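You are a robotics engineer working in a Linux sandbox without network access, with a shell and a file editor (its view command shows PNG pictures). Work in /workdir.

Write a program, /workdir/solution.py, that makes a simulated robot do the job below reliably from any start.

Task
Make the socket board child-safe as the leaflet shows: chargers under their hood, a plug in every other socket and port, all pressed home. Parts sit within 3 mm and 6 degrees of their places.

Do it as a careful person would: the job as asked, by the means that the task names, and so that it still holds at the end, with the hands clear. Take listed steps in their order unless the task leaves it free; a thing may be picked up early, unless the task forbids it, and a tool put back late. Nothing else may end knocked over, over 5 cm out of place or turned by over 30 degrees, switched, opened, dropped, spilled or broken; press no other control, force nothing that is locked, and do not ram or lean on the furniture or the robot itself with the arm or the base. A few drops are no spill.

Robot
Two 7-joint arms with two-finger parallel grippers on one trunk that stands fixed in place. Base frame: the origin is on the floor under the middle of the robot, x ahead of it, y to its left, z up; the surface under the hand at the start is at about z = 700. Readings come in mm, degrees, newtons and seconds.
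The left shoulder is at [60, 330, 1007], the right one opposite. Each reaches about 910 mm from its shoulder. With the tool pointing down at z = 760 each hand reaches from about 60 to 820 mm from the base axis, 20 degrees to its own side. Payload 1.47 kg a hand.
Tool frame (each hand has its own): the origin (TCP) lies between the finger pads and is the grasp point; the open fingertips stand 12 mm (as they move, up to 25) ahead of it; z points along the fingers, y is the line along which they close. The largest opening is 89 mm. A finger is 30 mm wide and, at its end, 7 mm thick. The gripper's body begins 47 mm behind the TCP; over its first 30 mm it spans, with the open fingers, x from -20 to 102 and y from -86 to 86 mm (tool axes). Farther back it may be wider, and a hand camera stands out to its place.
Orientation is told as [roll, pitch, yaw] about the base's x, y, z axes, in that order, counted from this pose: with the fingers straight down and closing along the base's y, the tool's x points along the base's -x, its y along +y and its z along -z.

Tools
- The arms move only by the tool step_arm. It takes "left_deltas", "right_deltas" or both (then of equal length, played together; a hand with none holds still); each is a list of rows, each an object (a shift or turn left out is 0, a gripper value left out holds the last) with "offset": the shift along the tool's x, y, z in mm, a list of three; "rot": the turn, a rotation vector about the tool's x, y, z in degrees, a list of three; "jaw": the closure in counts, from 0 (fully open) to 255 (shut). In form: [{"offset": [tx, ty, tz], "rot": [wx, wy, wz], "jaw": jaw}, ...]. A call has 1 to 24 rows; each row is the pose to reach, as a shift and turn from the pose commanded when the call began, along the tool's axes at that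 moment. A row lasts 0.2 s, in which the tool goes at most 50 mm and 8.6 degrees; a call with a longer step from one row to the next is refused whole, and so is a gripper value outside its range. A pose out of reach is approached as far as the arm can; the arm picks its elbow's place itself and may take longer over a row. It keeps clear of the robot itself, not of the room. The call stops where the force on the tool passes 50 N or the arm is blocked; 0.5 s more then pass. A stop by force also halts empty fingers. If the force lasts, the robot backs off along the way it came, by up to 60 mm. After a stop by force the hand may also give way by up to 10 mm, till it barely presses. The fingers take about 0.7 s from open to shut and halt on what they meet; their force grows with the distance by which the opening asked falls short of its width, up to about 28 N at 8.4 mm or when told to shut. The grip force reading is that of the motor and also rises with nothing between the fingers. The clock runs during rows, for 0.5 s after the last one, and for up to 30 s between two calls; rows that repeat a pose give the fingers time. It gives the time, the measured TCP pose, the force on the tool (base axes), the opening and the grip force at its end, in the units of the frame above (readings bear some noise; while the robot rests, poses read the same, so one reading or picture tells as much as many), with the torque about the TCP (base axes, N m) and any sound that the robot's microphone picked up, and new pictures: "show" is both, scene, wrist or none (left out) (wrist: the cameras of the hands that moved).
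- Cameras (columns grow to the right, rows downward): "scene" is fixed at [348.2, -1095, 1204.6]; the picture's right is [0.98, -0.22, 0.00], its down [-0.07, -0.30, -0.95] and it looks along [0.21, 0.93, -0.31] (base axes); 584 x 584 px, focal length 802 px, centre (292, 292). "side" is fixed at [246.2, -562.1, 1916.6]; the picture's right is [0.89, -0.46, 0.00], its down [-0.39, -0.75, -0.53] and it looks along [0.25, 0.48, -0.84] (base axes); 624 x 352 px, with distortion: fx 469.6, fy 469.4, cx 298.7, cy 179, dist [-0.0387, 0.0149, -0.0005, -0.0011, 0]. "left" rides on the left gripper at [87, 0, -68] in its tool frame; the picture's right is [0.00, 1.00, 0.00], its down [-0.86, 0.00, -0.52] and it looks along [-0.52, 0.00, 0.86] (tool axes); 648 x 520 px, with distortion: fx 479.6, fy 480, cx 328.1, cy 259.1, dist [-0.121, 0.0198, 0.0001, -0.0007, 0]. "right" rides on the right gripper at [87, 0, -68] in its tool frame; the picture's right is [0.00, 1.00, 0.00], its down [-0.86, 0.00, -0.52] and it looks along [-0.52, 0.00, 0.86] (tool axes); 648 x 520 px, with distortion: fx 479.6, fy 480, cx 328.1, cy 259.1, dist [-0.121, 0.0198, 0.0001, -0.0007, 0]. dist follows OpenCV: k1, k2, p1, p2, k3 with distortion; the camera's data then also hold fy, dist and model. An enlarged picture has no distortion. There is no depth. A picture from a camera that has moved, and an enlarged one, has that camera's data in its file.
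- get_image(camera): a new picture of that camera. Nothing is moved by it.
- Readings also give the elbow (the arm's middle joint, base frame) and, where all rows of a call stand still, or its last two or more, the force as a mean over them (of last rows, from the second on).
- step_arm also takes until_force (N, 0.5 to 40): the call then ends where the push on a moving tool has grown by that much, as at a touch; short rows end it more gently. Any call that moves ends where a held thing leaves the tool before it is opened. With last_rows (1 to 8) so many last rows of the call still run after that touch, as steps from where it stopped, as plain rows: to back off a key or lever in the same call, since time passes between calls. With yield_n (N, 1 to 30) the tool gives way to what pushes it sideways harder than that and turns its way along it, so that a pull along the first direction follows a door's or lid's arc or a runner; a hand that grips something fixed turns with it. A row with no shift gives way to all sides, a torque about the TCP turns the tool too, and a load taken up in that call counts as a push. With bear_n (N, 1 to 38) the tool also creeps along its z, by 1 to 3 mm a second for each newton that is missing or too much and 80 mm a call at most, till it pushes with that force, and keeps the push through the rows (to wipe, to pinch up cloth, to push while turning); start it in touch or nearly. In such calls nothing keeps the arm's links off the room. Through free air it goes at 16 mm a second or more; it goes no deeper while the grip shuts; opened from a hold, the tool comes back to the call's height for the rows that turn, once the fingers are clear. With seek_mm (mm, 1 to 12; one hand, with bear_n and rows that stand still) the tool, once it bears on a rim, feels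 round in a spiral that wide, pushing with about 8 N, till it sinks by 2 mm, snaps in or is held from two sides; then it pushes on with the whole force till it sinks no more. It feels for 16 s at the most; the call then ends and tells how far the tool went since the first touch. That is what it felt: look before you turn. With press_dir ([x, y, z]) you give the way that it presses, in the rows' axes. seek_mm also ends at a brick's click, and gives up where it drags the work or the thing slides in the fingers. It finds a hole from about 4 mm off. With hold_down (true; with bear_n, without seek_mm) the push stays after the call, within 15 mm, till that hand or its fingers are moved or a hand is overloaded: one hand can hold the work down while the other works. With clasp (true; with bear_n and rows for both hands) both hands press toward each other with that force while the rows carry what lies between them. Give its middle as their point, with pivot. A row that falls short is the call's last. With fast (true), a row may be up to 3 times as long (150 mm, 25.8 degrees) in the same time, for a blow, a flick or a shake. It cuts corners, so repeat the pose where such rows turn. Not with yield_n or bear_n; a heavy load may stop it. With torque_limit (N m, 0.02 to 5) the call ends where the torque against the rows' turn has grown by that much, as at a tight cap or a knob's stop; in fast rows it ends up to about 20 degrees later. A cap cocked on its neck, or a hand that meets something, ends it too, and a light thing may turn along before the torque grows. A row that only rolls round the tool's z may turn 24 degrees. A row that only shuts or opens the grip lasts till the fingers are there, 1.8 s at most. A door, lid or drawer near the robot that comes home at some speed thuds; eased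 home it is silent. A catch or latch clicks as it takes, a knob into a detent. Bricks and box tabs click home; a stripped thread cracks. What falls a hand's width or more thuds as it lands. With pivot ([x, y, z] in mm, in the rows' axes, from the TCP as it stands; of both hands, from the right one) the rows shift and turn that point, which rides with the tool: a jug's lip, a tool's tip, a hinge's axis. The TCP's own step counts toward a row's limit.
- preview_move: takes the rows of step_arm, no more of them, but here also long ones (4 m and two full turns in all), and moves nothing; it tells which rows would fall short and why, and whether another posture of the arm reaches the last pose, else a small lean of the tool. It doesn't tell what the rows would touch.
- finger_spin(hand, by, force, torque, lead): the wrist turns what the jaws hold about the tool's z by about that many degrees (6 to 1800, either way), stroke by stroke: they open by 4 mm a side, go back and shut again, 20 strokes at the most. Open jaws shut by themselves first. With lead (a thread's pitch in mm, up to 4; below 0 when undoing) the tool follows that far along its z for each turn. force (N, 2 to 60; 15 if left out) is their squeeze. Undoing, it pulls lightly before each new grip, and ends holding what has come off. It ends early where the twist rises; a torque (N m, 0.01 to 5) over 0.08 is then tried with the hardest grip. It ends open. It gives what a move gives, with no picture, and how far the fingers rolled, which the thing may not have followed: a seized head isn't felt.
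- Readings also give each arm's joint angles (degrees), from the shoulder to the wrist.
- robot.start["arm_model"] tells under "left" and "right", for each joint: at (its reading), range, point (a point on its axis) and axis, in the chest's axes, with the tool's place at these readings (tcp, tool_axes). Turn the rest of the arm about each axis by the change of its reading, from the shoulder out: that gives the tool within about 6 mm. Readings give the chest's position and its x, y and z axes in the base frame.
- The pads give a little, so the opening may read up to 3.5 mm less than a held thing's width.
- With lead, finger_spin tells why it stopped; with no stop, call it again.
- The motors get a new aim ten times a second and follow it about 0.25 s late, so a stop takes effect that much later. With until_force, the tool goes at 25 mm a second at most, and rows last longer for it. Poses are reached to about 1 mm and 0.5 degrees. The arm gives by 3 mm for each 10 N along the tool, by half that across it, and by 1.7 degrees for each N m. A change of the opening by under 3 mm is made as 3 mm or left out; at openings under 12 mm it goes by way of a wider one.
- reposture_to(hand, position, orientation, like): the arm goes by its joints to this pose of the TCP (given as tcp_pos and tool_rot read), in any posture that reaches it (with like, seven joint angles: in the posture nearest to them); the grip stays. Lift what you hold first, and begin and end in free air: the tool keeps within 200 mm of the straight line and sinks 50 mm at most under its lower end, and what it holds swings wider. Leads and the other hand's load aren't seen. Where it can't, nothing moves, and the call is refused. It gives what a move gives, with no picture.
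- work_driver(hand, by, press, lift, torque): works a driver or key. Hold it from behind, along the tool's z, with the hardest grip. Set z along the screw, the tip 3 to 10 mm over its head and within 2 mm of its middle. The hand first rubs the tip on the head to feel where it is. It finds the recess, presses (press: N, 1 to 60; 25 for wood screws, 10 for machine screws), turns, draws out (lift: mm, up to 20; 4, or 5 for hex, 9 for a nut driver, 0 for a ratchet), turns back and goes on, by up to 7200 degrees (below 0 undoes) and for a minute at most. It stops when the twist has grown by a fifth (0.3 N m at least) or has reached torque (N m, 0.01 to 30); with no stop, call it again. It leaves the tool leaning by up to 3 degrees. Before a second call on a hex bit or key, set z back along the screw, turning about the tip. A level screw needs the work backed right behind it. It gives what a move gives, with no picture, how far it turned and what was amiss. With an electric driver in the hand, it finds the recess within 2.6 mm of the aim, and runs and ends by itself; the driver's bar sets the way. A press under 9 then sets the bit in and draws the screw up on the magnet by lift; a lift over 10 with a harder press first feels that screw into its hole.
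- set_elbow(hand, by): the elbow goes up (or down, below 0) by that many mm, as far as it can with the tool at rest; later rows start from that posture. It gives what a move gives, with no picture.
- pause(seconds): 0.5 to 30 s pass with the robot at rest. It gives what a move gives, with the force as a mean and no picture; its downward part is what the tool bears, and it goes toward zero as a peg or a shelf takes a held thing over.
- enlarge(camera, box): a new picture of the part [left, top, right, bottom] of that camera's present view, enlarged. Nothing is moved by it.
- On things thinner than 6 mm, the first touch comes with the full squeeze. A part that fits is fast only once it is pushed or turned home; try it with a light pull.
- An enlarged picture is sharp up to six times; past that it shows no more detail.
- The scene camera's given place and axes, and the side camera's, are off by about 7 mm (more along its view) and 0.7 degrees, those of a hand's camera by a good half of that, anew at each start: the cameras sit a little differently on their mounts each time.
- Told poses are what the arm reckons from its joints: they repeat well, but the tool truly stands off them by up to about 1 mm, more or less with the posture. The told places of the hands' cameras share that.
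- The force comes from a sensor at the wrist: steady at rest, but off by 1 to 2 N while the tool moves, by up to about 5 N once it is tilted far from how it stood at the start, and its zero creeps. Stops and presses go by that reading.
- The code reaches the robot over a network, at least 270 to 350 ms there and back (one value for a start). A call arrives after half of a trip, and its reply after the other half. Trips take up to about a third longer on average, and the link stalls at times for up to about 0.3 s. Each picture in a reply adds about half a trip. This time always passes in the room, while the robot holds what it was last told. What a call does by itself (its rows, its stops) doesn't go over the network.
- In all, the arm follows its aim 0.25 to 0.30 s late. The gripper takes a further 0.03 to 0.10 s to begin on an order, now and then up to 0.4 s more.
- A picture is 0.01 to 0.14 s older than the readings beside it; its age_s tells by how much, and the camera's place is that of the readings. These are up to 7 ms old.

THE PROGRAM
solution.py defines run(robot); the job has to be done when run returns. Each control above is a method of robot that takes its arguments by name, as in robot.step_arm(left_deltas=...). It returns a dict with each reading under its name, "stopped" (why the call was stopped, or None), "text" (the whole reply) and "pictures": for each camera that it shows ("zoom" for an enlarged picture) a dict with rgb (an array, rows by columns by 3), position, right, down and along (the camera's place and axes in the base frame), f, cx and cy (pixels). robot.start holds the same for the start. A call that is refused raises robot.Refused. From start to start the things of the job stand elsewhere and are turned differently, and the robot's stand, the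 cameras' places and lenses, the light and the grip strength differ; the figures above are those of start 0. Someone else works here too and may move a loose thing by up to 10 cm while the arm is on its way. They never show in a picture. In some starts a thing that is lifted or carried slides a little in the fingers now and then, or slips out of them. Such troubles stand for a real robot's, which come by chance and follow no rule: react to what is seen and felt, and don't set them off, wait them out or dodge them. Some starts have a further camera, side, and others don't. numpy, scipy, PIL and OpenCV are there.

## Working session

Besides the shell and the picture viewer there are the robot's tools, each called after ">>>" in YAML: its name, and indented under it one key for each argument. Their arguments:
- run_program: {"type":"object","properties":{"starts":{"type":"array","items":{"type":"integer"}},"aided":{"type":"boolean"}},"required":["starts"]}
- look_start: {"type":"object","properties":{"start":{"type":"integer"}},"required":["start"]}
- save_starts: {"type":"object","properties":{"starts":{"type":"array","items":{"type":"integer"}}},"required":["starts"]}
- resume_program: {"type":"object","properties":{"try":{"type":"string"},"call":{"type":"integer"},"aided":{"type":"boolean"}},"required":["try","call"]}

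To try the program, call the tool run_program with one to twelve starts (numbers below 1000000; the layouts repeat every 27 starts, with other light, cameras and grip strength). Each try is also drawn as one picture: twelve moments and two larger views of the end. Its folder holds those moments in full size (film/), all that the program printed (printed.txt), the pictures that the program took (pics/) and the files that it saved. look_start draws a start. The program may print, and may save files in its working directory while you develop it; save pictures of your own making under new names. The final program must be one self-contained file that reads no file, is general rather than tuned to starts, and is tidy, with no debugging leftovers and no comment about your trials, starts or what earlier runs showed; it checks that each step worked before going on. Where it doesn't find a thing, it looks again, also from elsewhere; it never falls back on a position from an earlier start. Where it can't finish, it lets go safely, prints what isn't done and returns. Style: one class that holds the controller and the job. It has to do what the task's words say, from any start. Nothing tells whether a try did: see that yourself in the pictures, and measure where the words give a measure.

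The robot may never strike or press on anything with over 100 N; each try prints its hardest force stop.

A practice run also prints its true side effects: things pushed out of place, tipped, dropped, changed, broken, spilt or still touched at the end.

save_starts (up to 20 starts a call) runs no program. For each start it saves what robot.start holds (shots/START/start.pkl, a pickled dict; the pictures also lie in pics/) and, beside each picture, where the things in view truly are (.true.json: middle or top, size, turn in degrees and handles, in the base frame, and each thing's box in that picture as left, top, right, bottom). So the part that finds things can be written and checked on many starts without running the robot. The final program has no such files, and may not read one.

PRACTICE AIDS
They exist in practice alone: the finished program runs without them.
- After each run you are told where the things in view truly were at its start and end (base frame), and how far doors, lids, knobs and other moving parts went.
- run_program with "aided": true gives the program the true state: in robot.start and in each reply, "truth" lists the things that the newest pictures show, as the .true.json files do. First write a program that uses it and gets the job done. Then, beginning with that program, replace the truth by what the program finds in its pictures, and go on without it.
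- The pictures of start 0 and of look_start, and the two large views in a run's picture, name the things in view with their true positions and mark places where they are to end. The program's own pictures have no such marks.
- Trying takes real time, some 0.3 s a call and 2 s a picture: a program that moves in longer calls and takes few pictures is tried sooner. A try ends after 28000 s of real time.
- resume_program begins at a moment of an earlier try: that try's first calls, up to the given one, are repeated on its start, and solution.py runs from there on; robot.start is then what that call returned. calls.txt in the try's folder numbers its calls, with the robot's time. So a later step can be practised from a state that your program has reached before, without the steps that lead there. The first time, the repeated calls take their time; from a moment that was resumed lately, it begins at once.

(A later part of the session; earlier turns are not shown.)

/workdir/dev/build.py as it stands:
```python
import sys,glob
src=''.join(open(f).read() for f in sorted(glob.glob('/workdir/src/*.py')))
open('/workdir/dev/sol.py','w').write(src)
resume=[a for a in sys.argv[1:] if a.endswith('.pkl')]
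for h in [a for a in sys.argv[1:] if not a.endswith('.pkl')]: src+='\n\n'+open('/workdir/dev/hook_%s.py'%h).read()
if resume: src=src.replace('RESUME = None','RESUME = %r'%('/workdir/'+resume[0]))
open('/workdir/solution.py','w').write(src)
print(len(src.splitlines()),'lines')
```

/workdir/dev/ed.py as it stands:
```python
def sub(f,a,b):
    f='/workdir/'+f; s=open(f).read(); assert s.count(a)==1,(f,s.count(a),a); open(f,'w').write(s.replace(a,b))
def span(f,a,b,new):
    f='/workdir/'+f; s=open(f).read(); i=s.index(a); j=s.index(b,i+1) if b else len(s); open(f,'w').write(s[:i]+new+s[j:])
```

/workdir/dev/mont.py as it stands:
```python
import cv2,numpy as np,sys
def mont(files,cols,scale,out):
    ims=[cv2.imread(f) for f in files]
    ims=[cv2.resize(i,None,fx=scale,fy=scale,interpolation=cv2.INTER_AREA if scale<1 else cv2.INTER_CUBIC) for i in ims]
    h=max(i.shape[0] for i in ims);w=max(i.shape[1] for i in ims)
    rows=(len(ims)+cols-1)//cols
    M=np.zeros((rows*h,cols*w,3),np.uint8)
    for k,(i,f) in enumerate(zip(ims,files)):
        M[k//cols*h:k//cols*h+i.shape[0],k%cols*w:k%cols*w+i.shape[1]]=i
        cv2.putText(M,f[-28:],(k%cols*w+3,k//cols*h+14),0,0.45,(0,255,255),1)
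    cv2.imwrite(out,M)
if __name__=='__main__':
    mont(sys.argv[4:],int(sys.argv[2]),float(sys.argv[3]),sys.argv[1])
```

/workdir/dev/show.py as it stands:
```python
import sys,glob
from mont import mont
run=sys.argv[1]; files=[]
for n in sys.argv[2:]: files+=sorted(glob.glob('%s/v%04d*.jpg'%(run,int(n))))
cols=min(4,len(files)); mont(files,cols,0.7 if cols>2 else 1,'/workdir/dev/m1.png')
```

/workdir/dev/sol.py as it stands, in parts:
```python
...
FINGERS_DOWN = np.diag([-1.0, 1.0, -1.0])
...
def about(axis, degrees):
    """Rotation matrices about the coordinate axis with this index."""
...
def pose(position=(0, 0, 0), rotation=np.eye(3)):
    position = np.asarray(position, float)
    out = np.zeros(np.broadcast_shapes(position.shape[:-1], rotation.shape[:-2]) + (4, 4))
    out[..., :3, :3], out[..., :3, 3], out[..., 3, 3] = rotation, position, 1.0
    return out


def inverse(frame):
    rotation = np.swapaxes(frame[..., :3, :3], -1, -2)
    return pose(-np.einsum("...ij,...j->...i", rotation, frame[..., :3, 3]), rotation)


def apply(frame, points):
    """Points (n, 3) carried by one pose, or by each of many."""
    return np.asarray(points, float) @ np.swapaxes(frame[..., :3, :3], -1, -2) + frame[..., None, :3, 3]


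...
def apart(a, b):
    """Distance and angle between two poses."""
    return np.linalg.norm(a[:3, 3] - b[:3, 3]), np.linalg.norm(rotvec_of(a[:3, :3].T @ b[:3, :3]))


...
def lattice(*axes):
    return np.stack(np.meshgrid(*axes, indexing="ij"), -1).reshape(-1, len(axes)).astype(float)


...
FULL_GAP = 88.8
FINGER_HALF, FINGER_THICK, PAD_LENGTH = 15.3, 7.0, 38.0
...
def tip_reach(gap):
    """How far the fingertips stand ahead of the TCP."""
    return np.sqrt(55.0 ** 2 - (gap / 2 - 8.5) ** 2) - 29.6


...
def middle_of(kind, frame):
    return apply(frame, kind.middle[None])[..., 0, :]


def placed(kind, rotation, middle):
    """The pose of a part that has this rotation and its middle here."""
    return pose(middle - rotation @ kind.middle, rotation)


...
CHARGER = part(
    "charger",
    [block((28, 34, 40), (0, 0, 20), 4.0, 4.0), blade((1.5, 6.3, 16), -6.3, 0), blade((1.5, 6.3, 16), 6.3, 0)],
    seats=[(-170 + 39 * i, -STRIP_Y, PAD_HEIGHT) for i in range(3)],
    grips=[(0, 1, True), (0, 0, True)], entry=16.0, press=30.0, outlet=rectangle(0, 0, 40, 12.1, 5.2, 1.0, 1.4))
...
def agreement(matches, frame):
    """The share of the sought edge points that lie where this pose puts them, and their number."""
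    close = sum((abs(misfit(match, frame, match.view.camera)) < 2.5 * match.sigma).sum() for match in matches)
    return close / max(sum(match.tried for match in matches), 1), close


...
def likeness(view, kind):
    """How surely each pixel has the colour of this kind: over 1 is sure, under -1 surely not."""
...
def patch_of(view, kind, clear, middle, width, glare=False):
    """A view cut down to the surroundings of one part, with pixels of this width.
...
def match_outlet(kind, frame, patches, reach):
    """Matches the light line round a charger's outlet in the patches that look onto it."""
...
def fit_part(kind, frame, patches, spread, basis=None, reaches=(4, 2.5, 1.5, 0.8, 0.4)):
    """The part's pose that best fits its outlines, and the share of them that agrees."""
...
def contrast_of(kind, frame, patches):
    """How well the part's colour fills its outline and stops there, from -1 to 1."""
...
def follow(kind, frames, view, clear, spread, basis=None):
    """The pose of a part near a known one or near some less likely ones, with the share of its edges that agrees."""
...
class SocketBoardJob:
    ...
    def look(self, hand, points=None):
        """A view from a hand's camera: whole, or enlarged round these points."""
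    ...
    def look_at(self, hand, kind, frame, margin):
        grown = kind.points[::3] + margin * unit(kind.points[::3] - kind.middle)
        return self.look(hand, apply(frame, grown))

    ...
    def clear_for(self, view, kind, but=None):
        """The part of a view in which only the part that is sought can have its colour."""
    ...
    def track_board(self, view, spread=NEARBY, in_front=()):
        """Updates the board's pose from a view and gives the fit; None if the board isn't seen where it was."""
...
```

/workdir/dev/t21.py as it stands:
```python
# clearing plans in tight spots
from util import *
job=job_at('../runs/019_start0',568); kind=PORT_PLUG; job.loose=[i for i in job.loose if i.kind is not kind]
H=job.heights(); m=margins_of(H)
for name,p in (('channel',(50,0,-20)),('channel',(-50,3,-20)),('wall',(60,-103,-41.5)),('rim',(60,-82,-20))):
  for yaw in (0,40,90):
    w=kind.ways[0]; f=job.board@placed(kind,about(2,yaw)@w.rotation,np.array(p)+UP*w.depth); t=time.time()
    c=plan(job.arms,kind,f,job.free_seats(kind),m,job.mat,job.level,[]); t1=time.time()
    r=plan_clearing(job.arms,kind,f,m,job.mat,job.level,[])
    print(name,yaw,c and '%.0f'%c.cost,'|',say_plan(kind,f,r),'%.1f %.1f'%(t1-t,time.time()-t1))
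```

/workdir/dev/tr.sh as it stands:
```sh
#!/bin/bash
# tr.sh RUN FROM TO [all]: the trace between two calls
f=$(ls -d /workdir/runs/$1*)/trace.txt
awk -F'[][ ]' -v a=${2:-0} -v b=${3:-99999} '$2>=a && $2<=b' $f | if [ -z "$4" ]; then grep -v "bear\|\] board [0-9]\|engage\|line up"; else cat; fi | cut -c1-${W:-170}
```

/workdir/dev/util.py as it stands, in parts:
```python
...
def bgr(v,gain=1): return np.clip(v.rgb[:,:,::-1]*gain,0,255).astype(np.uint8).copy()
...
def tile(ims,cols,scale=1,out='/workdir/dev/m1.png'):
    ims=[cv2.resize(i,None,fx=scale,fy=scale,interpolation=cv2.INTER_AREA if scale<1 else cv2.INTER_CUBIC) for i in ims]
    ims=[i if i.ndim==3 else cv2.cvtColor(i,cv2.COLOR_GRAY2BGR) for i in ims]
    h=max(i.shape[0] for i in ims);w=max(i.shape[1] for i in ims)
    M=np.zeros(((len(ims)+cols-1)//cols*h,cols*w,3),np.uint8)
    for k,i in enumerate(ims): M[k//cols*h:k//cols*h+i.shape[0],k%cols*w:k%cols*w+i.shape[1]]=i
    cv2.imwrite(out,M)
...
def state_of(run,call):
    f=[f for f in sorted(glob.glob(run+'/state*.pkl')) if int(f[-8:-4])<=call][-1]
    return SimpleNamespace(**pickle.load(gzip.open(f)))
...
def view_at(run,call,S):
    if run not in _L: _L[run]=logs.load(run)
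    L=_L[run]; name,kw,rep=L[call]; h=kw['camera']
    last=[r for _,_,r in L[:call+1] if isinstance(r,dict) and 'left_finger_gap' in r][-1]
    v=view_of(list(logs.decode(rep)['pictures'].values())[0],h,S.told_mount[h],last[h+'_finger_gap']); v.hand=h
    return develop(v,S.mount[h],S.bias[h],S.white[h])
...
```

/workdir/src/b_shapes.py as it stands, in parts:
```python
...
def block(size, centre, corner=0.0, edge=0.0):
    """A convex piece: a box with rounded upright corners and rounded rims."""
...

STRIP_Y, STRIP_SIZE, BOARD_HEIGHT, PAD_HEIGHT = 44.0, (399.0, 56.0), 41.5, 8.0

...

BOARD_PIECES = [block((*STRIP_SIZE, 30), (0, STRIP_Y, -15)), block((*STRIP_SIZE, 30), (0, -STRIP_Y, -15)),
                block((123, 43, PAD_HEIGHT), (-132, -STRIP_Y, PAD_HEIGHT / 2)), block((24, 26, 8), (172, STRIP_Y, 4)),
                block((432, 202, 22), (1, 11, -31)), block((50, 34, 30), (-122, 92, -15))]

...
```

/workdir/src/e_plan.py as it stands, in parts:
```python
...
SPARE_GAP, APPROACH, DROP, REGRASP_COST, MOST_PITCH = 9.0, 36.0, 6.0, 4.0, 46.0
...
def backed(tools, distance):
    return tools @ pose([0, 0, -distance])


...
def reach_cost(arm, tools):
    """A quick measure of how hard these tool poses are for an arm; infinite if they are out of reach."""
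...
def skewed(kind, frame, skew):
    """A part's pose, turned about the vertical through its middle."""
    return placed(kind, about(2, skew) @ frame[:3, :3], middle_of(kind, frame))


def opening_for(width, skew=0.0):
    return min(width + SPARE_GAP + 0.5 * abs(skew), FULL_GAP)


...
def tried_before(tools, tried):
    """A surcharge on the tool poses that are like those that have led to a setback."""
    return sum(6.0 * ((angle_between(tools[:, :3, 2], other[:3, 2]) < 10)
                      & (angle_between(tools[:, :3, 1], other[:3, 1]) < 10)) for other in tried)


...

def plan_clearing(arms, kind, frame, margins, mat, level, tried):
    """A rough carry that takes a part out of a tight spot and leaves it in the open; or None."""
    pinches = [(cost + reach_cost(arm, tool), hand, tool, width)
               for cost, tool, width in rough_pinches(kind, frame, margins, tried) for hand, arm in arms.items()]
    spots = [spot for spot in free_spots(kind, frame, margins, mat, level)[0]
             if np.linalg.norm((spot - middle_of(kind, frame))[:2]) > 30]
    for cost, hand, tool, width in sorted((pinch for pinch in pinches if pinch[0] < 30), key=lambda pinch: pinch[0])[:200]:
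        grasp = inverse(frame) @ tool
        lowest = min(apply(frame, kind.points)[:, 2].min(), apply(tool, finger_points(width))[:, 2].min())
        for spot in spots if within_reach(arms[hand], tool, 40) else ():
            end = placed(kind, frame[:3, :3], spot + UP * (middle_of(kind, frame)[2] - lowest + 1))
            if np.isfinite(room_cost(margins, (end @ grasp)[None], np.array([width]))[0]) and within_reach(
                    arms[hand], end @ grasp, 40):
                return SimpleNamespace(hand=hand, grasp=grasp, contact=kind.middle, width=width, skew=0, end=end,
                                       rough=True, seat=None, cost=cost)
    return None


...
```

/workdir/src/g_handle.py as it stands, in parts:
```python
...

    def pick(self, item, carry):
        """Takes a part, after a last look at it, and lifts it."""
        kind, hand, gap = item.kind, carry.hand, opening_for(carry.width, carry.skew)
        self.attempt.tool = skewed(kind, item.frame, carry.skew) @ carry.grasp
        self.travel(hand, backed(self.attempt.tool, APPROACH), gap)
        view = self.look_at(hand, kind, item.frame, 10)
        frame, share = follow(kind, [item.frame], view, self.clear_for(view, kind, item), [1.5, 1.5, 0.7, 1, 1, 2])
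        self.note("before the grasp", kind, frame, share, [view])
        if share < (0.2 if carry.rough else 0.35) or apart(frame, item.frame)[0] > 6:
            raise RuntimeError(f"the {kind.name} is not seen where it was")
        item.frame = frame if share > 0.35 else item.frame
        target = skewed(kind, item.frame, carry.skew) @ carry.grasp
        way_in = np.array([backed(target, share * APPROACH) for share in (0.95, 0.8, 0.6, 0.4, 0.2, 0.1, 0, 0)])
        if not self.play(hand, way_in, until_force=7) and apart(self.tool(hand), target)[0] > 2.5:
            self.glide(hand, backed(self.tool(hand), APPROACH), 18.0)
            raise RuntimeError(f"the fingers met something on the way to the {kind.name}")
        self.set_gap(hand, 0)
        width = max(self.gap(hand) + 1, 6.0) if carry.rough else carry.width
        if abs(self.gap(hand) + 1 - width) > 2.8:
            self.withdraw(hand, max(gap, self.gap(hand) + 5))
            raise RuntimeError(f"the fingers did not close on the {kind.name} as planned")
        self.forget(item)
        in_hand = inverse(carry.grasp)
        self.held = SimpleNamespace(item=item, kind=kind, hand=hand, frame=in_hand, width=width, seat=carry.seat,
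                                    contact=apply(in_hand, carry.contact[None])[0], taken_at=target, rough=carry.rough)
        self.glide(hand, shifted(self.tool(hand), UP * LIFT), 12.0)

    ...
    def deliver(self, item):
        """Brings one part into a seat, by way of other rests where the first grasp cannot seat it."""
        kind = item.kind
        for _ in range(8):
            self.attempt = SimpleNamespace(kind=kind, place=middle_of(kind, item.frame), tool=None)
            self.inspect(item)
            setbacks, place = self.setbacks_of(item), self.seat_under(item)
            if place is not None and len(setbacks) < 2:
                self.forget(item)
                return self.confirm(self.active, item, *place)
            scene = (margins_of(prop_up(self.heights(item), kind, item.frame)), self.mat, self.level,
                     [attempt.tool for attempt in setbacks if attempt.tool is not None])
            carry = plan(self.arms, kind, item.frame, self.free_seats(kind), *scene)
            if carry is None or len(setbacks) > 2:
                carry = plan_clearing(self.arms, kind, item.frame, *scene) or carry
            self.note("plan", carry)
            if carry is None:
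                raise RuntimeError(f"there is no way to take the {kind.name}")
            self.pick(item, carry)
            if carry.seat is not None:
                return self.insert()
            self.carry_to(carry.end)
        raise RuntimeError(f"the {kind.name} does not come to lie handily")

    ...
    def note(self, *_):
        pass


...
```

View /workdir/dev/m1.png

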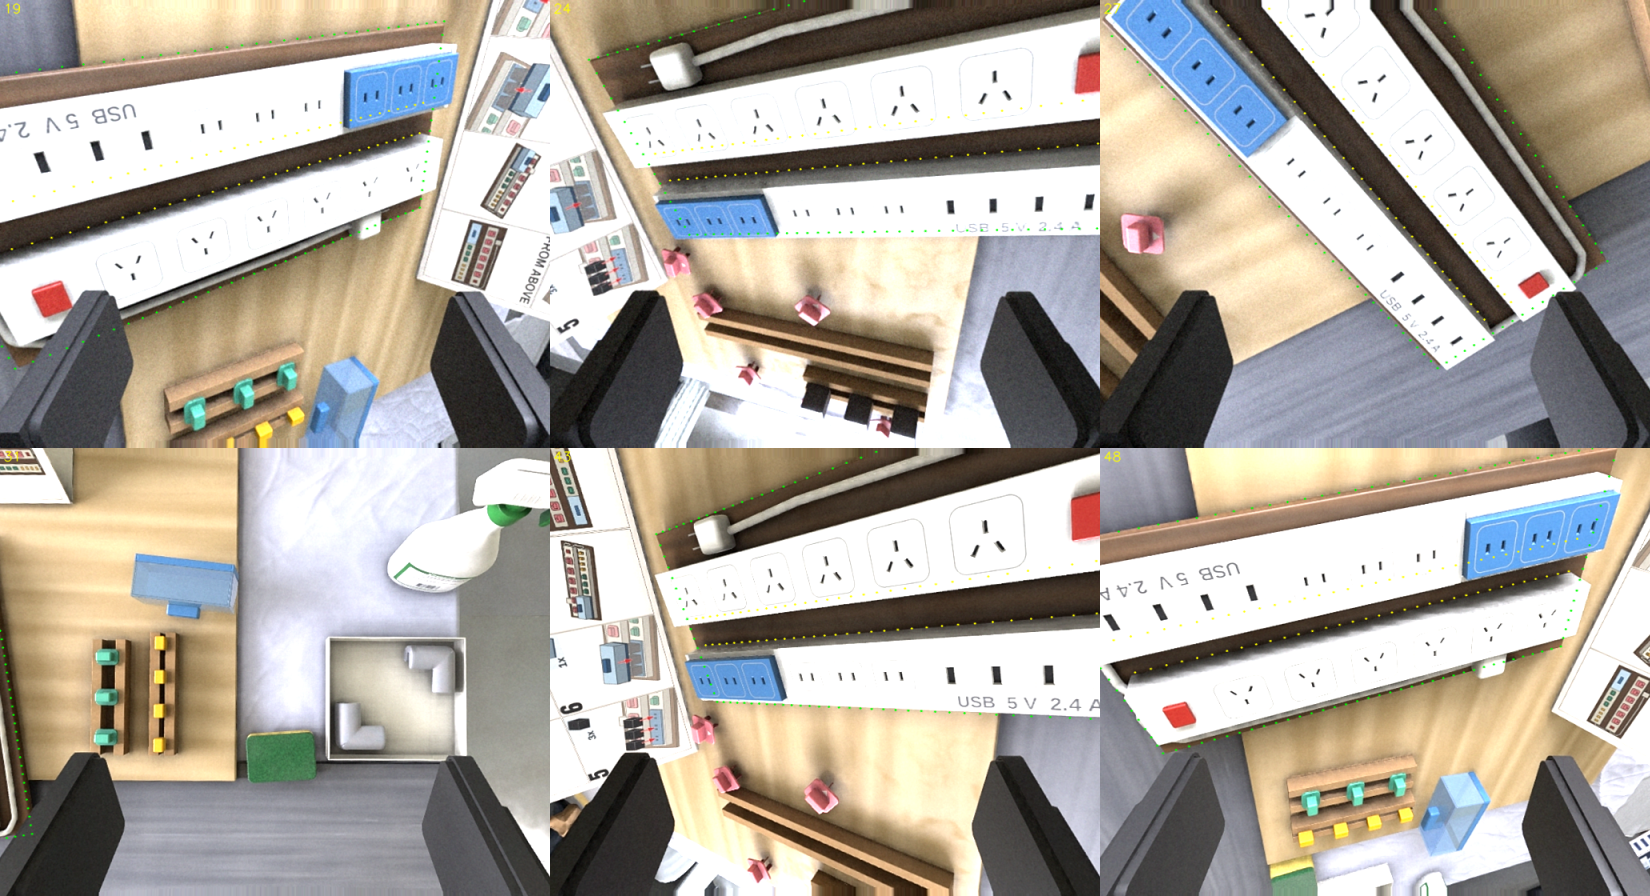

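```bash
cd /workdir/dev; python - <<'E'
from ed import *
sub('src/b_shapes.py','''                block((432, 202, 22), (1, 11, -31)), block((50, 34, 30), (-122, 92, -15))]''','''                block((432, 202, 12), (1, 11, -CHANNEL_DEPTH - 6)), block((50, 34, 30), (-122, 92, -15)),
                block((320, 36, 8), (55, 90, -25)), block((14, 150, 14), (208, 31, -20))]''')
sub('src/b_shapes.py','STRIP_Y, STRIP_SIZE, BOARD_HEIGHT, PAD_HEIGHT = 44.0, (399.0, 56.0), 41.5, 8.0','STRIP_Y, STRIP_SIZE, BOARD_HEIGHT, PAD_HEIGHT, CHANNEL_DEPTH = 44.0, (399.0, 56.0), 41.5, 8.0, 29.5')
sub('src/b_shapes.py','''BOARD_PIECES = [''','''# The two strips, the chargers' pad, the switch, the base, the mains plug and the two runs of its cord.
BOARD_PIECES = [''')
sub('src/e_plan.py','''def plan_clearing(arms, kind, frame, margins, mat, level, tried):
    """A rough carry that takes a part out of a tight spot and leaves it in the open; or None."""
    pinches = [(cost + reach_cost(arm, tool), hand, tool, width)
               for cost, tool, width in rough_pinches(kind, frame, margins, tried) for hand, arm in arms.items()]
''','''def channel_pinches(kind, frame, board, tried):
    """The like for a part that lies in the channel between the strips, into which the fingers just fit."""
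    points = apply(inverse(board) @ frame, kind.points)
    (x, y, _), width = (points.min(0) + points.max(0)) / 2, float(np.ceil(np.ptp(points[:, 0])))
    if abs(x) < 180 and abs(y) < 12 and points[:, 2].min() < -15 and width < FULL_GAP - SPARE_GAP:
        for lean, yaw in lattice([0, -8, 8, -16, 16], [90, 270]):
            rise = 1.5 + (opening_for(width) / 2 + FINGER_THICK) * abs(np.sin(np.radians(lean)))
            tips = board @ pose([x, 0, rise - CHANNEL_DEPTH], about(1, lean) @ about(2, yaw) @ FINGERS_DOWN)
            tool = backed(tips, tip_reach(width))
            yield 5 + abs(lean) / 4 + float(np.sum(tried_before(tool[None], tried))), tool, width


def plan_clearing(arms, kind, frame, board, margins, mat, level, tried):
    """A rough carry that takes a part out of a tight spot and leaves it in the open; or None."""
    pinches = [*rough_pinches(kind, frame, margins, tried), *channel_pinches(kind, frame, board, tried)]
    pinches = [(cost + reach_cost(arm, tool), hand, tool, width) for cost, tool, width in pinches
               for hand, arm in arms.items()]
''')
sub('src/g_handle.py','plan_clearing(self.arms, kind, item.frame, *scene)','plan_clearing(self.arms, kind, item.frame, self.board, *scene)')
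span('src/g_handle.py','''        view = self.look_at(hand, kind, item.frame, 10)
        frame, share = follow(kind, [item.frame]''','        target = skewed(kind, item.frame','''        self.last_look(hand, item, carry.rough)
''')
sub('src/g_handle.py','''    def pick(self''','''    def last_look(self, hand, item, by_board):
        """Corrects a part's pose from just before the grasp: by its own outline, or by the board that hems it in."""
        kind, before = item.kind, self.board
        if by_board:
            self.track_board(self.look(hand))
            item.frame = self.board @ inverse(before) @ item.frame
            return
        view = self.look_at(hand, kind, item.frame, 10)
        frame, share = follow(kind, [item.frame], view, self.clear_for(view, kind, item), [1.5, 1.5, 0.7, 1, 1, 2])
        self.note("before the grasp", kind, frame, share, [view])
        if share < 0.35 or apart(frame, item.frame)[0] > 6:
            raise RuntimeError(f"the {kind.name} is not seen where it was")
        item.frame = frame

    def pick(self''')
sub('dev/t21.py','plan_clearing(job.arms,kind,f,m','plan_clearing(job.arms,kind,f,job.board,m')
E
sed -i 's/,-20))/,-29.5))/g' t21.py; python build.py log trace; python t21.py; ls ../runs/019_start3/state*; python build.py log trace drop runs/019_start3/state0299.pkl
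```

```text
2110 lines
channel 0 None | left w25 sk0 seat None cost 5.0 pitch 90 picktilt 0 endtilt 0 end [770.  400.  722.7] tilt 90 yaw 168 1.7 0.9
channel 40 None | left w27 sk0 seat None cost 5.0 pitch 90 picktilt 0 endtilt 0 end [770.  400.  722.7] tilt 90 yaw 168 1.2 0.9
channel 90 None | left w18 sk0 seat None cost 5.0 pitch 90 picktilt 0 endtilt 0 end [770.  400.  722.7] tilt 90 yaw 168 1.2 1.0
channel 0 None | left w25 sk0 seat None cost 5.0 pitch 90 picktilt 0 endtilt 0 end [ 610.  -120.   722.7] tilt 90 yaw 168 1.3 1.0
channel 40 None | left w27 sk0 seat None cost 5.0 pitch 90 picktilt 0 endtilt 0 end [ 610.  -120.   722.7] tilt 90 yaw 168 1.3 0.9
channel 90 None | left w18 sk0 seat None cost 5.0 pitch 90 picktilt 0 endtilt 0 end [ 610.  -120.   722.7] tilt 90 yaw 168 1.1 1.1
wall 0 None | right w25 sk0 seat None cost 1.7 pitch 90 picktilt 0 endtilt 0 end [ 630.  -120.   722.7] tilt 90 yaw 168 1.4 1.2
wall 40 None | right w29 sk0 seat None cost 3.2 pitch 90 picktilt 0 endtilt 0 end [ 630.  -120.   722.7] tilt 90 yaw 168 1.3 1.2
wall 90 15 | right w19 sk0 seat None cost 1.8 pitch 90 picktilt 0 endtilt 0 end [ 630.  -120.   722.7] tilt 90 yaw 168 1.9 1.1
rim 0 None | right w25 sk0 seat None cost 2.5 pitch 90 picktilt 0 endtilt 0 end [ 630.  -120.   722.7] tilt 90 yaw 168 1.4 1.1
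rim 40 None | right w29 sk0 seat None cost 4.3 pitch 90 picktilt 0 endtilt 0 end [ 630.  -120.   722.7] tilt 90 yaw 168 1.4 1.0
rim 90 15 | right w19 sk0 seat None cost 3.6 pitch 75 picktilt 15 endtilt 15 end [ 630.  -120.   724.2] tilt 90 yaw 168 1.8 1.1
../runs/019_start3/state0052.pkl
../runs/019_start3/state0085.pkl
../runs/019_start3/state0117.pkl
../runs/019_start3/state0174.pkl
../runs/019_start3/state0209.pkl
../runs/019_start3/state0241.pkl
../runs/019_start3/state0299.pkl
../runs/019_start3/state0330.pkl
../runs/019_start3/state0363.pkl
../runs/019_start3/state0398.pkl
../runs/019_start3/state0427.pkl
../runs/019_start3/state0460.pkl
../runs/019_start3/state0489.pkl
../runs/019_start3/state0514.pkl
../runs/019_start3/state0550.pkl
../runs/019_start3/state0587.pkl
../runs/019_start3/state0620.pkl
../runs/019_start3/state0654.pkl
../runs/019_start3/state0725.pkl
../runs/019_start3/state0764.pkl
2137 lines
```

>>> resume_program:
  try: "019_start3"
  call: 299

```text
start 3: the program ran to its end; ended at 2681 s after 1225 calls; force stops 0; side effects: none; picture: runs/020_start3/film.png
truly, at the start (base frame, mm): socket board middle [660.0, -2.0, 739.0], turned -170.0 degrees; wall charger middle [586.0, 405.0, 747.0], turned -90.0 degrees; wall charger middle [650.0, 405.0, 747.0], turned -90.0 degrees; wall charger middle [714.0, 405.0, 747.0], turned -90.0 degrees; three-pin safety plug middle [706.0, 222.0, 732.0], turned 142.0 degrees; three-pin safety plug middle [864.0, 255.0, 732.0], turned -60.0 degrees; three-pin safety plug middle [745.0, 497.0, 717.0], turned 153.0 degrees; three-pin safety plug middle [840.0, 420.0, 732.0], turned -72.0 degrees; three-pin safety plug middle [621.0, 505.0, 717.0], turned -56.0 degrees;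 three-pin safety plug middle [886.0, 181.0, 732.0], turned 82.0 degrees; two-pin safety plug middle [600.0, -245.0, 735.0], turned -90.0 degrees; two-pin safety plug middle [655.0, -245.0, 735.0], turned -90.0 degrees; two-pin safety plug middle [710.0, -245.0, 735.0], turned -90.0 degrees; port plug middle [591.0, -320.0, 738.0], turned -90.0 degrees; port plug middle [637.0, -320.0, 738.0], turned -90.0 degrees; port plug middle [683.0, -320.0, 738.0], turned -90.0 degrees
truly, at the end (base frame, mm): socket board middle [662.0, 4.0, 739.0], turned -169.0 degrees; wall charger middle [818.0, 91.0, 777.0], turned 10.0 degrees; wall charger middle [742.0, 77.0, 777.0], turned -169.0 degrees; wall charger middle [780.0, 84.0, 777.0], turned 11.0 degrees; three-pin safety plug middle [551.0, -51.0, 755.0], turned -169.0 degrees; three-pin safety plug middle [771.0, -8.0, 757.0], turned -169.0 degrees; three-pin safety plug middle [661.0, -29.0, 756.0], turned -169.0 degrees; three-pin safety plug middle [716.0, -18.0, 756.0], turned -169.0 degrees; three-pin safety plug middle [606.0, -40.0, 756.0], turned -169.0 degrees; three-pin safety plug middle [825.0, 3.0, 757.0], turned -169.0 degrees; two-pin safety plug middle [608.0, 50.0, 756.0], turned -170.0 degrees; two-pin safety plug middle [691.0, 67.0, 757.0], turned -169.0 degrees; two-pin safety plug middle [650.0, 58.0, 756.0], turned -169.0 degrees; port plug middle [565.0, 42.0, 758.0], turned -169.0 degrees; port plug middle [506.0, 30.0, 758.0], turned 11.0 degrees; port plug middle [477.0, 25.0, 758.0], turned 11.0 degrees
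Setback: the two-pin plug has slipped out of the fingers.
Setback: the two-pin plug has slipped out of the fingers.
Setback: the two-pin plug is not where it was.
Setback: the two-pin plug has slipped out of the fingers.
Setback: the port plug has slipped out of the fingers.
Setback: the port plug has slipped out of the fingers.
Setback: the port plug has slipped out of the fingers.
Setback: the port plug has slipped out of the fingers.
Setback: the charger has slipped out of the fingers.
Setback: the fingers did not close on the charger as planned.
Setback: the charger has slipped out of the fingers.
Setback: the part does not come to rest over its seat.
Setback: the charger has slipped out of the fingers.
Setback: the hood has slipped out of the fingers.
Not done: 1 x hood.
time 2680.7 calls 1226
```

```bash
cd /workdir/dev; python sm.py 020
```

```text
# 020_start3

0 two-p i.91/t1 R:w12,p15>0 !!@16 the two-pin plug has slipped out of the fingers!! L03431 
37 two-p i.93/t1 R:w12,p15>0 seek snap S1.0/.00 
80 two-p i.95/t0 L:w20,p23>1 b0.63 !!@97 the two-pin plug has slipped out of the fingers!! L02431 
118 two-p i.70/t19 R:w31,p20>R i.19/t4 !!@144 the two-pin plug is not where it was!! L02431 
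163 two-p i.91/t1 R:w12,p8>1 snap S1.1/.00 
196 two-p i.80/t110 R:w30,p112>N i.93/t180 R:w22,p142>N i.87/t109 R:w22,p83>N i.75/t62 L:w12,p8>2 !!@282 the two-pin plug has slipped out of the fingers!! L01431 
303 two-p i.96/t164 R:w35,p165>R i.90/t180 R:w22,p150>N i.88/t109 R:w22,p83>N i.84/t62 L:w12,p15>2 snap S1.0/.00 
417 port i.87/t1 R:w13,p0>0 !!@434 the port plug has slipped out of the fingers!! L00431 
455 port i.62/t92 R:w28,p92>R i.99/t89 L:w18,p30,sk10>N h.59(2,4|2)@492 h.62(1,-0|-2)@497 i.98/t0 L:w13,p0>0 snap S-1.5/.00 
534 port i.89/t3 R:w13,p0>2 !!@552 the port plug has slipped out of the fingers!! L00331 
573 port i.79/t93 L:w18,p90>N i.90/t90 R:w18,p23>N i.93/t0 R:w13,p0>2 snap S-1.1/.00 
647 port i.85/t2 R:w18,p0>1 !!@665 the port plug has slipped out of the fingers!! L00231 
686 port i.89/t1 L:w18,p0>1 seek S-0.7/.00 
720 port i.81/t6 R:w18,p0>1 h.99(1,-1|5)@734 !!@737 the port plug has slipped out of the fingers!! L00131 
758 port i.90/t1 L:w13,p15>1 snap S-0.9/.00 
787 charg i.91/t1 L:w34,p15>2 !!@803 the charger has slipped out of the fingers!! L00031 
824 charg i.80/t1 L:w34,p15>2 snap S-1.0/.97 
859 charg i.65/t90 L:w34,p68>N b0.64 h.81(1,1|3)@872 i.58/t174 L:w34,p120>N b0.60 !!@894 the fingers did not close on the charger as planned!! 
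894 charg i.74/t3 L:w34,p15>1 h.80(-4,1|3)@907 HEARD thud@909 !!@910 the charger has slipped out of the fingers!! L00021 
932 charg i.83/t0 L:w34,p15>1 h.54(2,-0|-1)@946 h.60(-0,-0|0)@950 h.92(-5,-1|-24)@953 h.85(4,-1|26)@956 h.90(-4,-0|-24)@959 h.84(3,-1|26)@962 !!@963 the part does not come to rest over its seat!! NOROUTE@966 
972 charg i.91/t90 R:w34,p45>0 h.50(0,-0|0)@991 snap S-1.6/.95 
1014 charg i.88/t0 L:w34,p30>1 !!@1034 the charger has slipped out of the fingers!! L00011 
1055 charg i.83/t0 L:w34,p15>1 snap S4.4/.62 S0.1/.89 
1093 hood i.88/t90 R:w44,p75>N i.90/t90 L:w44,p45>0 !!@1132 the hood has slipped out of the fingers!! L00000 L00000 L00000 L00000
```

View /workdir/runs/020_start3/film.png

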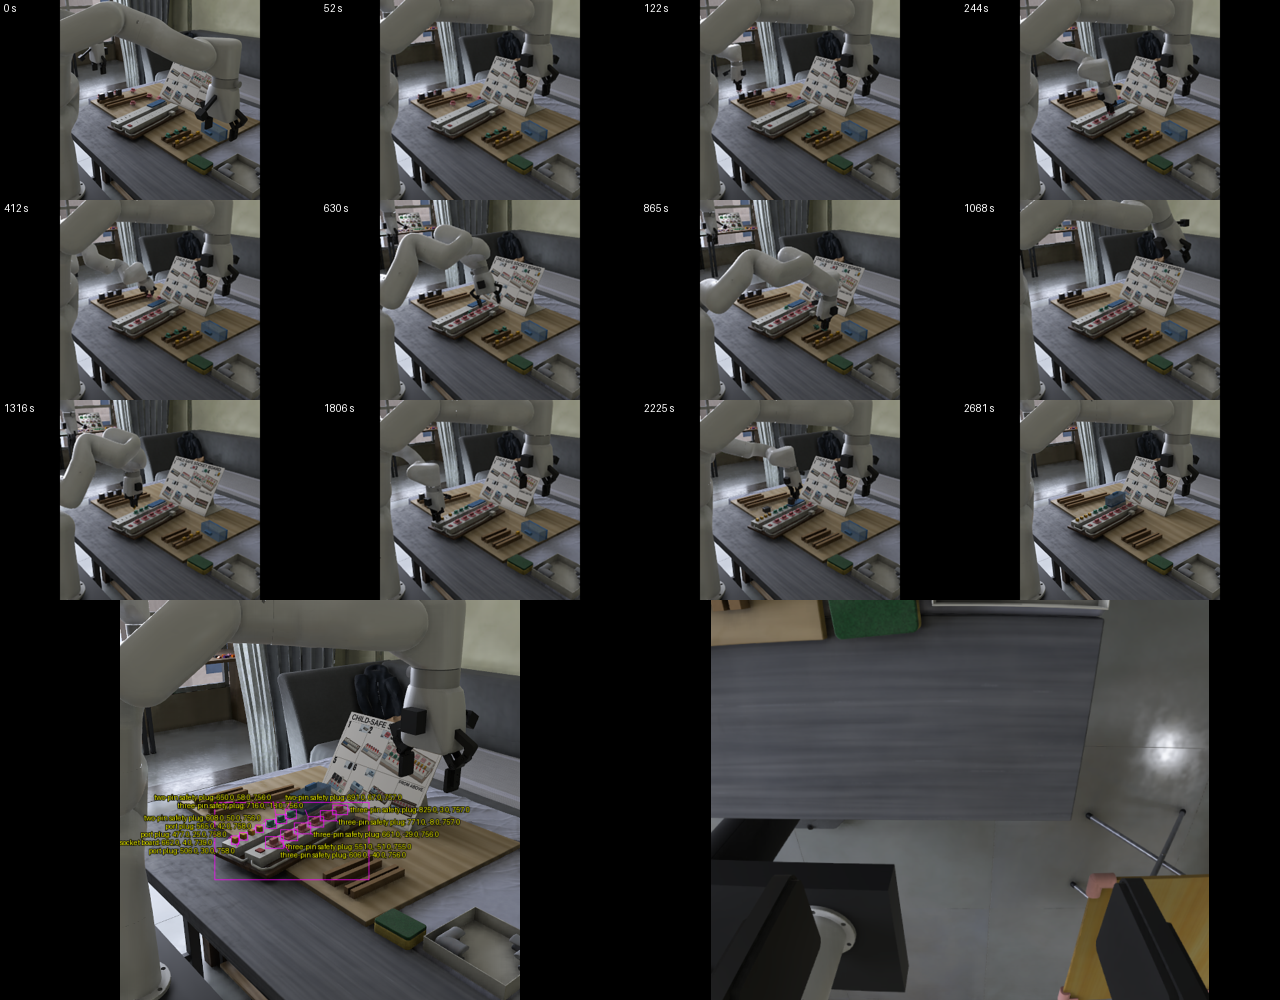

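```bash
cd /workdir/dev; W=150 ./tr.sh 020 859 1000; python show.py ../runs/020_start3 865 884 887 900 946 950 953 956 991
```

```text
[859 2052] seated charger [741.6, 76.2, 783.8] tilt 0 yaw 11 share 0.97 [0.2, 0.02, -1.02]
[859 2052] === deliver charger [675. 140. 733.]
[865 2060] inspect charger [674.3, 141.0, 729.1] tilt 90 yaw -26 share 0.65
[865 2060] plan left w 34.0 skew 0 seat None cost 12.2 pitch 68 end [649.8, 180.0, 729.6] tilt 90 tooltilt 23
[868 2068] before the grasp charger [674.3, 141.1, 729.2] tilt 89 yaw -2 share 0.64
[872 2076] in hand charger [674.5, 140.4, 768.3] tilt 93 yaw -135 share 0.81 moved [0.9, -0.3, 1.0] [-0.0, 3.1, 0.2]
[875 2079] in hand charger [628.9, 178.6, 752.1] tilt 91 yaw -175 share 0.91 moved [0.1, -0.4, -0.5] [-0.1, 1.0, 0.2]
[878 2085] STOP stopped in row 10 (left hand): the force on the tool changed by as much as was asked; the commanded pose now lies on the row's line, a
[886 2094] inspect charger [628.6, 178.6, 727.2] tilt 174 yaw -90 share 0.58
[886 2094] plan left w 34.0 skew 0 seat None cost 14.4 pitch 120 end [645.7, 188.5, 729.6] tilt 90 tooltilt 30
[890 2106] before the grasp charger [627.4, 178.6, 727.0] tilt 174 yaw -91 share 0.60
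[894 2115] SETBACK the fingers did not close on the charger as planned
[894 2115] === deliver charger [713. 403. 754.]
[900 2122] inspect charger [713.2, 404.8, 754.7] tilt 3 yaw 90 share 0.74
[900 2122] plan left w 34.0 skew 0 seat 1 cost 2.7 pitch 15 end [779.6, 83.4, 765.3] tilt 0 tooltilt 15
[903 2126] before the grasp charger [713.4, 403.5, 754.4] tilt 2 yaw 90 share 0.76
[907 2133] in hand charger [713.4, 406.1, 793.1] tilt 1 yaw 90 share 0.80 moved [-3.8, -0.6, 1.1] [-0.1, 2.7, -0.1]
[908 2137] FORCED DROP [782. 184. 868.]
[909 2139] HEARD thud
[910 2140] SETBACK the charger has slipped out of the fingers
[923 2159] straighten left [ 54.  14. -27.  80. -10.  58.  32.]
[932 2168] listed [('hood', [810, -355, 742]), ('charg', [779, 184, 751]), ('charg', [627, 172, 732])]
[932 2168] === deliver charger [779. 184. 751.]
[933 2178] straighten right [ 17.  12.  17.  81. -25.  61.  40.]
[939 2187] inspect charger [778.5, 183.8, 751.3] tilt 0 yaw -13 share 0.83
[939 2187] plan left w 34.0 skew 0 seat 1 cost 2.8 pitch 15 end [780.5, 83.3, 766.1] tilt 0 tooltilt 15
[942 2191] before the grasp charger [778.5, 184.0, 750.6] tilt 1 yaw -14 share 0.89
[946 2198] in hand charger [779.0, 184.1, 790.5] tilt 0 yaw -14 share 0.54 moved [1.8, -0.4, -0.5] [-0.2, -0.8, 0.5]
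[950 2203] in hand charger [779.8, 82.2, 827.0] tilt 0 yaw 11 share 0.60 moved [-0.1, -0.2, -0.0] [0.0, 0.2, 0.1]
[953 2208] in hand charger [770.3, 80.1, 804.8] tilt 24 yaw 10 share 0.92 moved [-4.7, -0.1, -0.7] [-0.2, -24.3, 0.4]
[956 2212] in hand charger [786.5, 84.4, 810.2] tilt 25 yaw 11 share 0.85 moved [4.0, -0.2, -0.7] [-0.2, 25.5, -0.2]
[959 2217] in hand charger [771.2, 80.3, 805.5] tilt 23 yaw 11 share 0.90 moved [-4.2, 0.0, -0.2] [0.0, -23.9, -0.1]
[962 2221] in hand charger [787.4, 83.2, 810.8] tilt 26 yaw 11 share 0.84 moved [3.3, -0.0, -0.8] [-0.1, 25.7, -0.1]
[963 2225] SETBACK the part does not come to rest over its seat
[966 2229] NO ROUTE [10. 53.  3. 69. -4. 45.  1.] [11. 53.  1. 70. -2. 44. -0.]
[967 2234] straighten left [10. 53.  3. 69. -4. 45.  1.]
[972 2246] === deliver charger [627. 172. 732.]
[981 2256] inspect charger [626.6, 173.5, 729.4] tilt 90 yaw 57 share 0.91
[981 2256] plan right w 34.0 skew 0 seat 0 cost 9.3 pitch 45 end [818.2, 91.1, 766.0] tilt 0 tooltilt 45
[982 2266] straighten left [ -3.   6.  22. 130. -12.  26. -96.]
[987 2274] before the grasp charger [627.6, 173.6, 728.6] tilt 90 yaw 137 share 0.79
[991 2282] in hand charger [627.6, 174.3, 769.0] tilt 90 yaw 79 share 0.50 moved [0.3, 0.1, -0.4] [0.1, 0.4, -0.1]
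[997 2291] in hand charger [816.8, 90.4, 825.2] tilt 0 yaw -169 share 0.87 moved [0.3, 0.1, -0.4] [-0.2, -0.7, 0.3]
[1000 2294] in hand charger [817.1, 90.9, 806.8] tilt 1 yaw -169 share 0.87 moved [-0.3, -0.0, 0.4] [-0.1, 0.5, 0.2]
```

View /workdir/dev/m1.png

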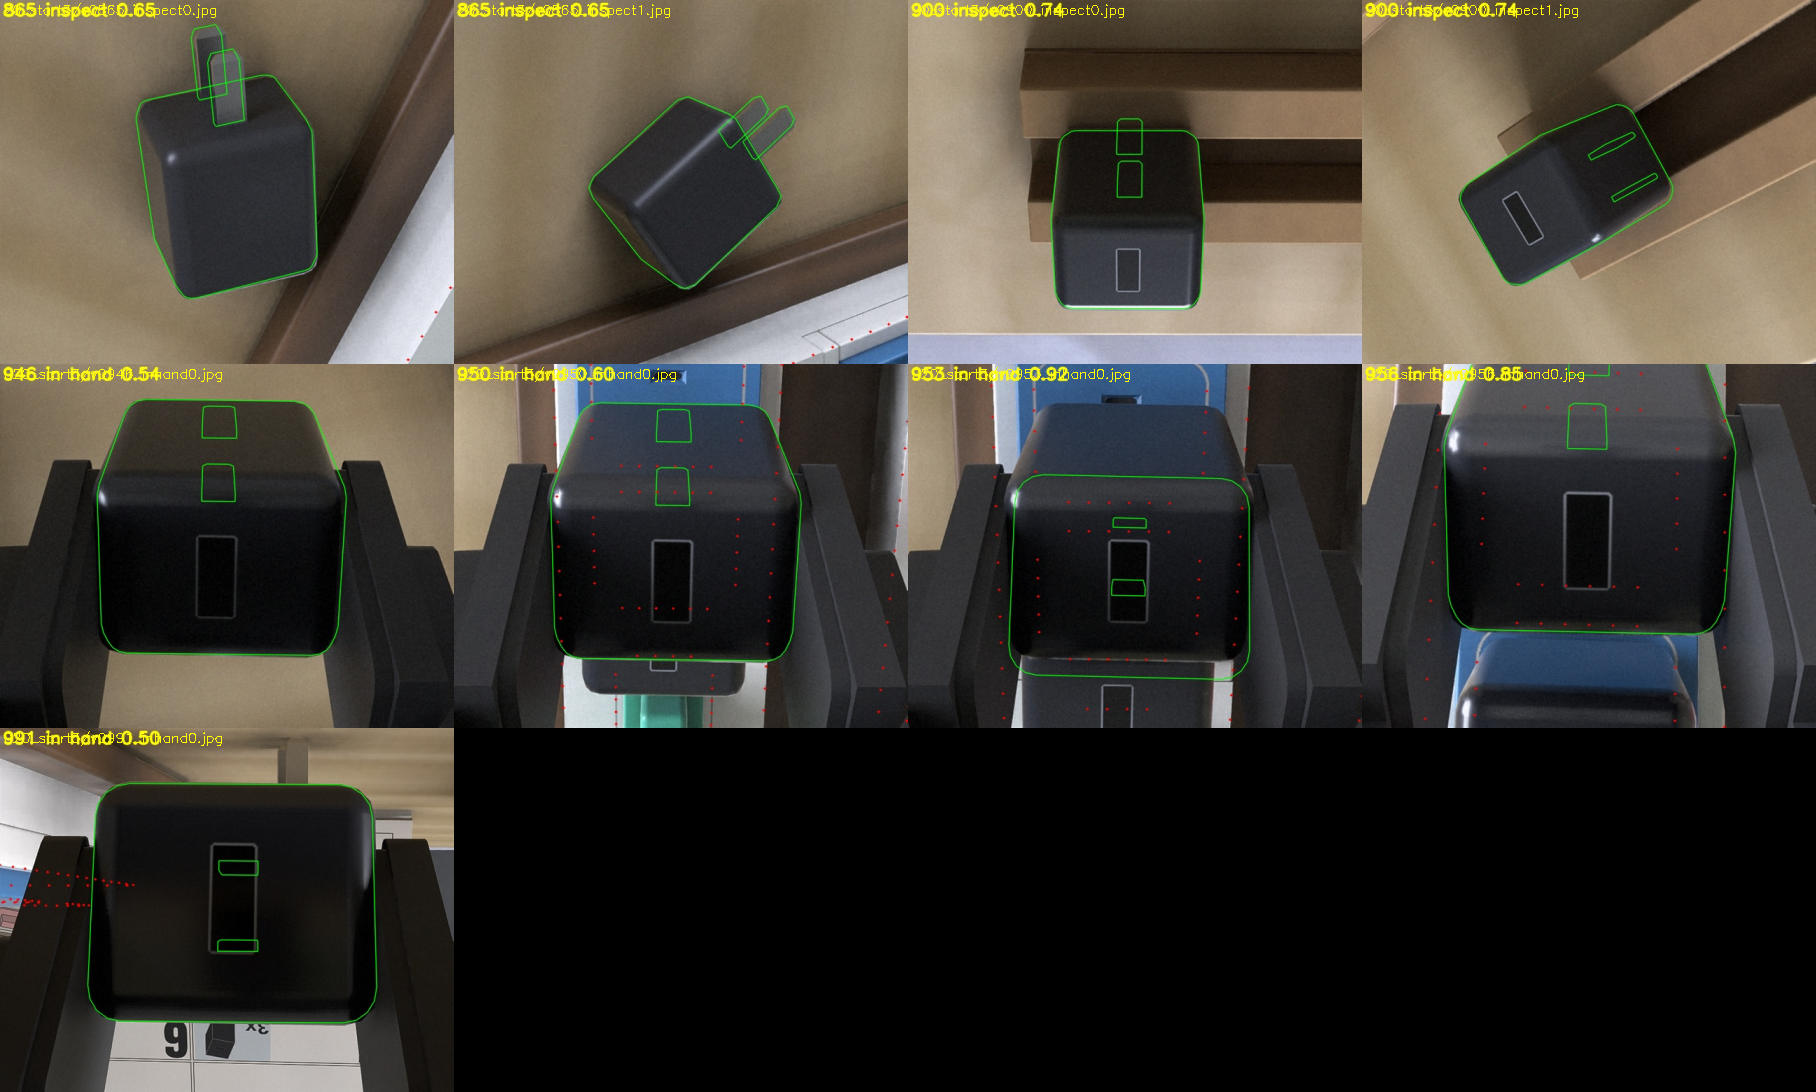

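```bash
cd /workdir/dev; cat > t23.py <<'E'
from util import *
import util,re
run='../runs/020_start3'; S=state_of(run,299+932); k=CHARGER
S.held=None
ims=[]
for c,p,yaw in ((946,[779.0, 184.1, 790.5],-14),(950,[779.8, 82.2, 827.0],11),(953,None,0)):
    v=view_at(run,c,S)
    f=placed(k,about(2,yaw),np.array(p)) if p else v.tool@h
    patch=patch_of(v,k,v.clear,middle_of(k,f),k.radius/170,True)
    f,s=fit_part(k,f,[patch],[3,3,3,3,3,3]); h=inverse(v.tool)@f
    print(c,'edges %.2f contrast %.2f outlet %.2f'%(s,contrast_of(k,f,[patch]),agreement(match_outlet(k,f,[patch],0.5),f)[0]))
    ims.append(np.uint8(127+127*patch.evidence))
for c in (883,886):
    try: v=view_at(run,c,S)
    except Exception as e: print(c,e); continue
    ims.append(bgr(v)); ims.append(np.uint8(127+127*np.clip(likeness(v,k),-1,1)))
tile(ims,4,0.55)
E
python t23.py
```

```text
946 edges 1.00 contrast 0.70 outlet 1.00
950 edges 0.98 contrast 0.49 outlet 1.00
953 edges 0.97 contrast 0.37 outlet 1.00
```

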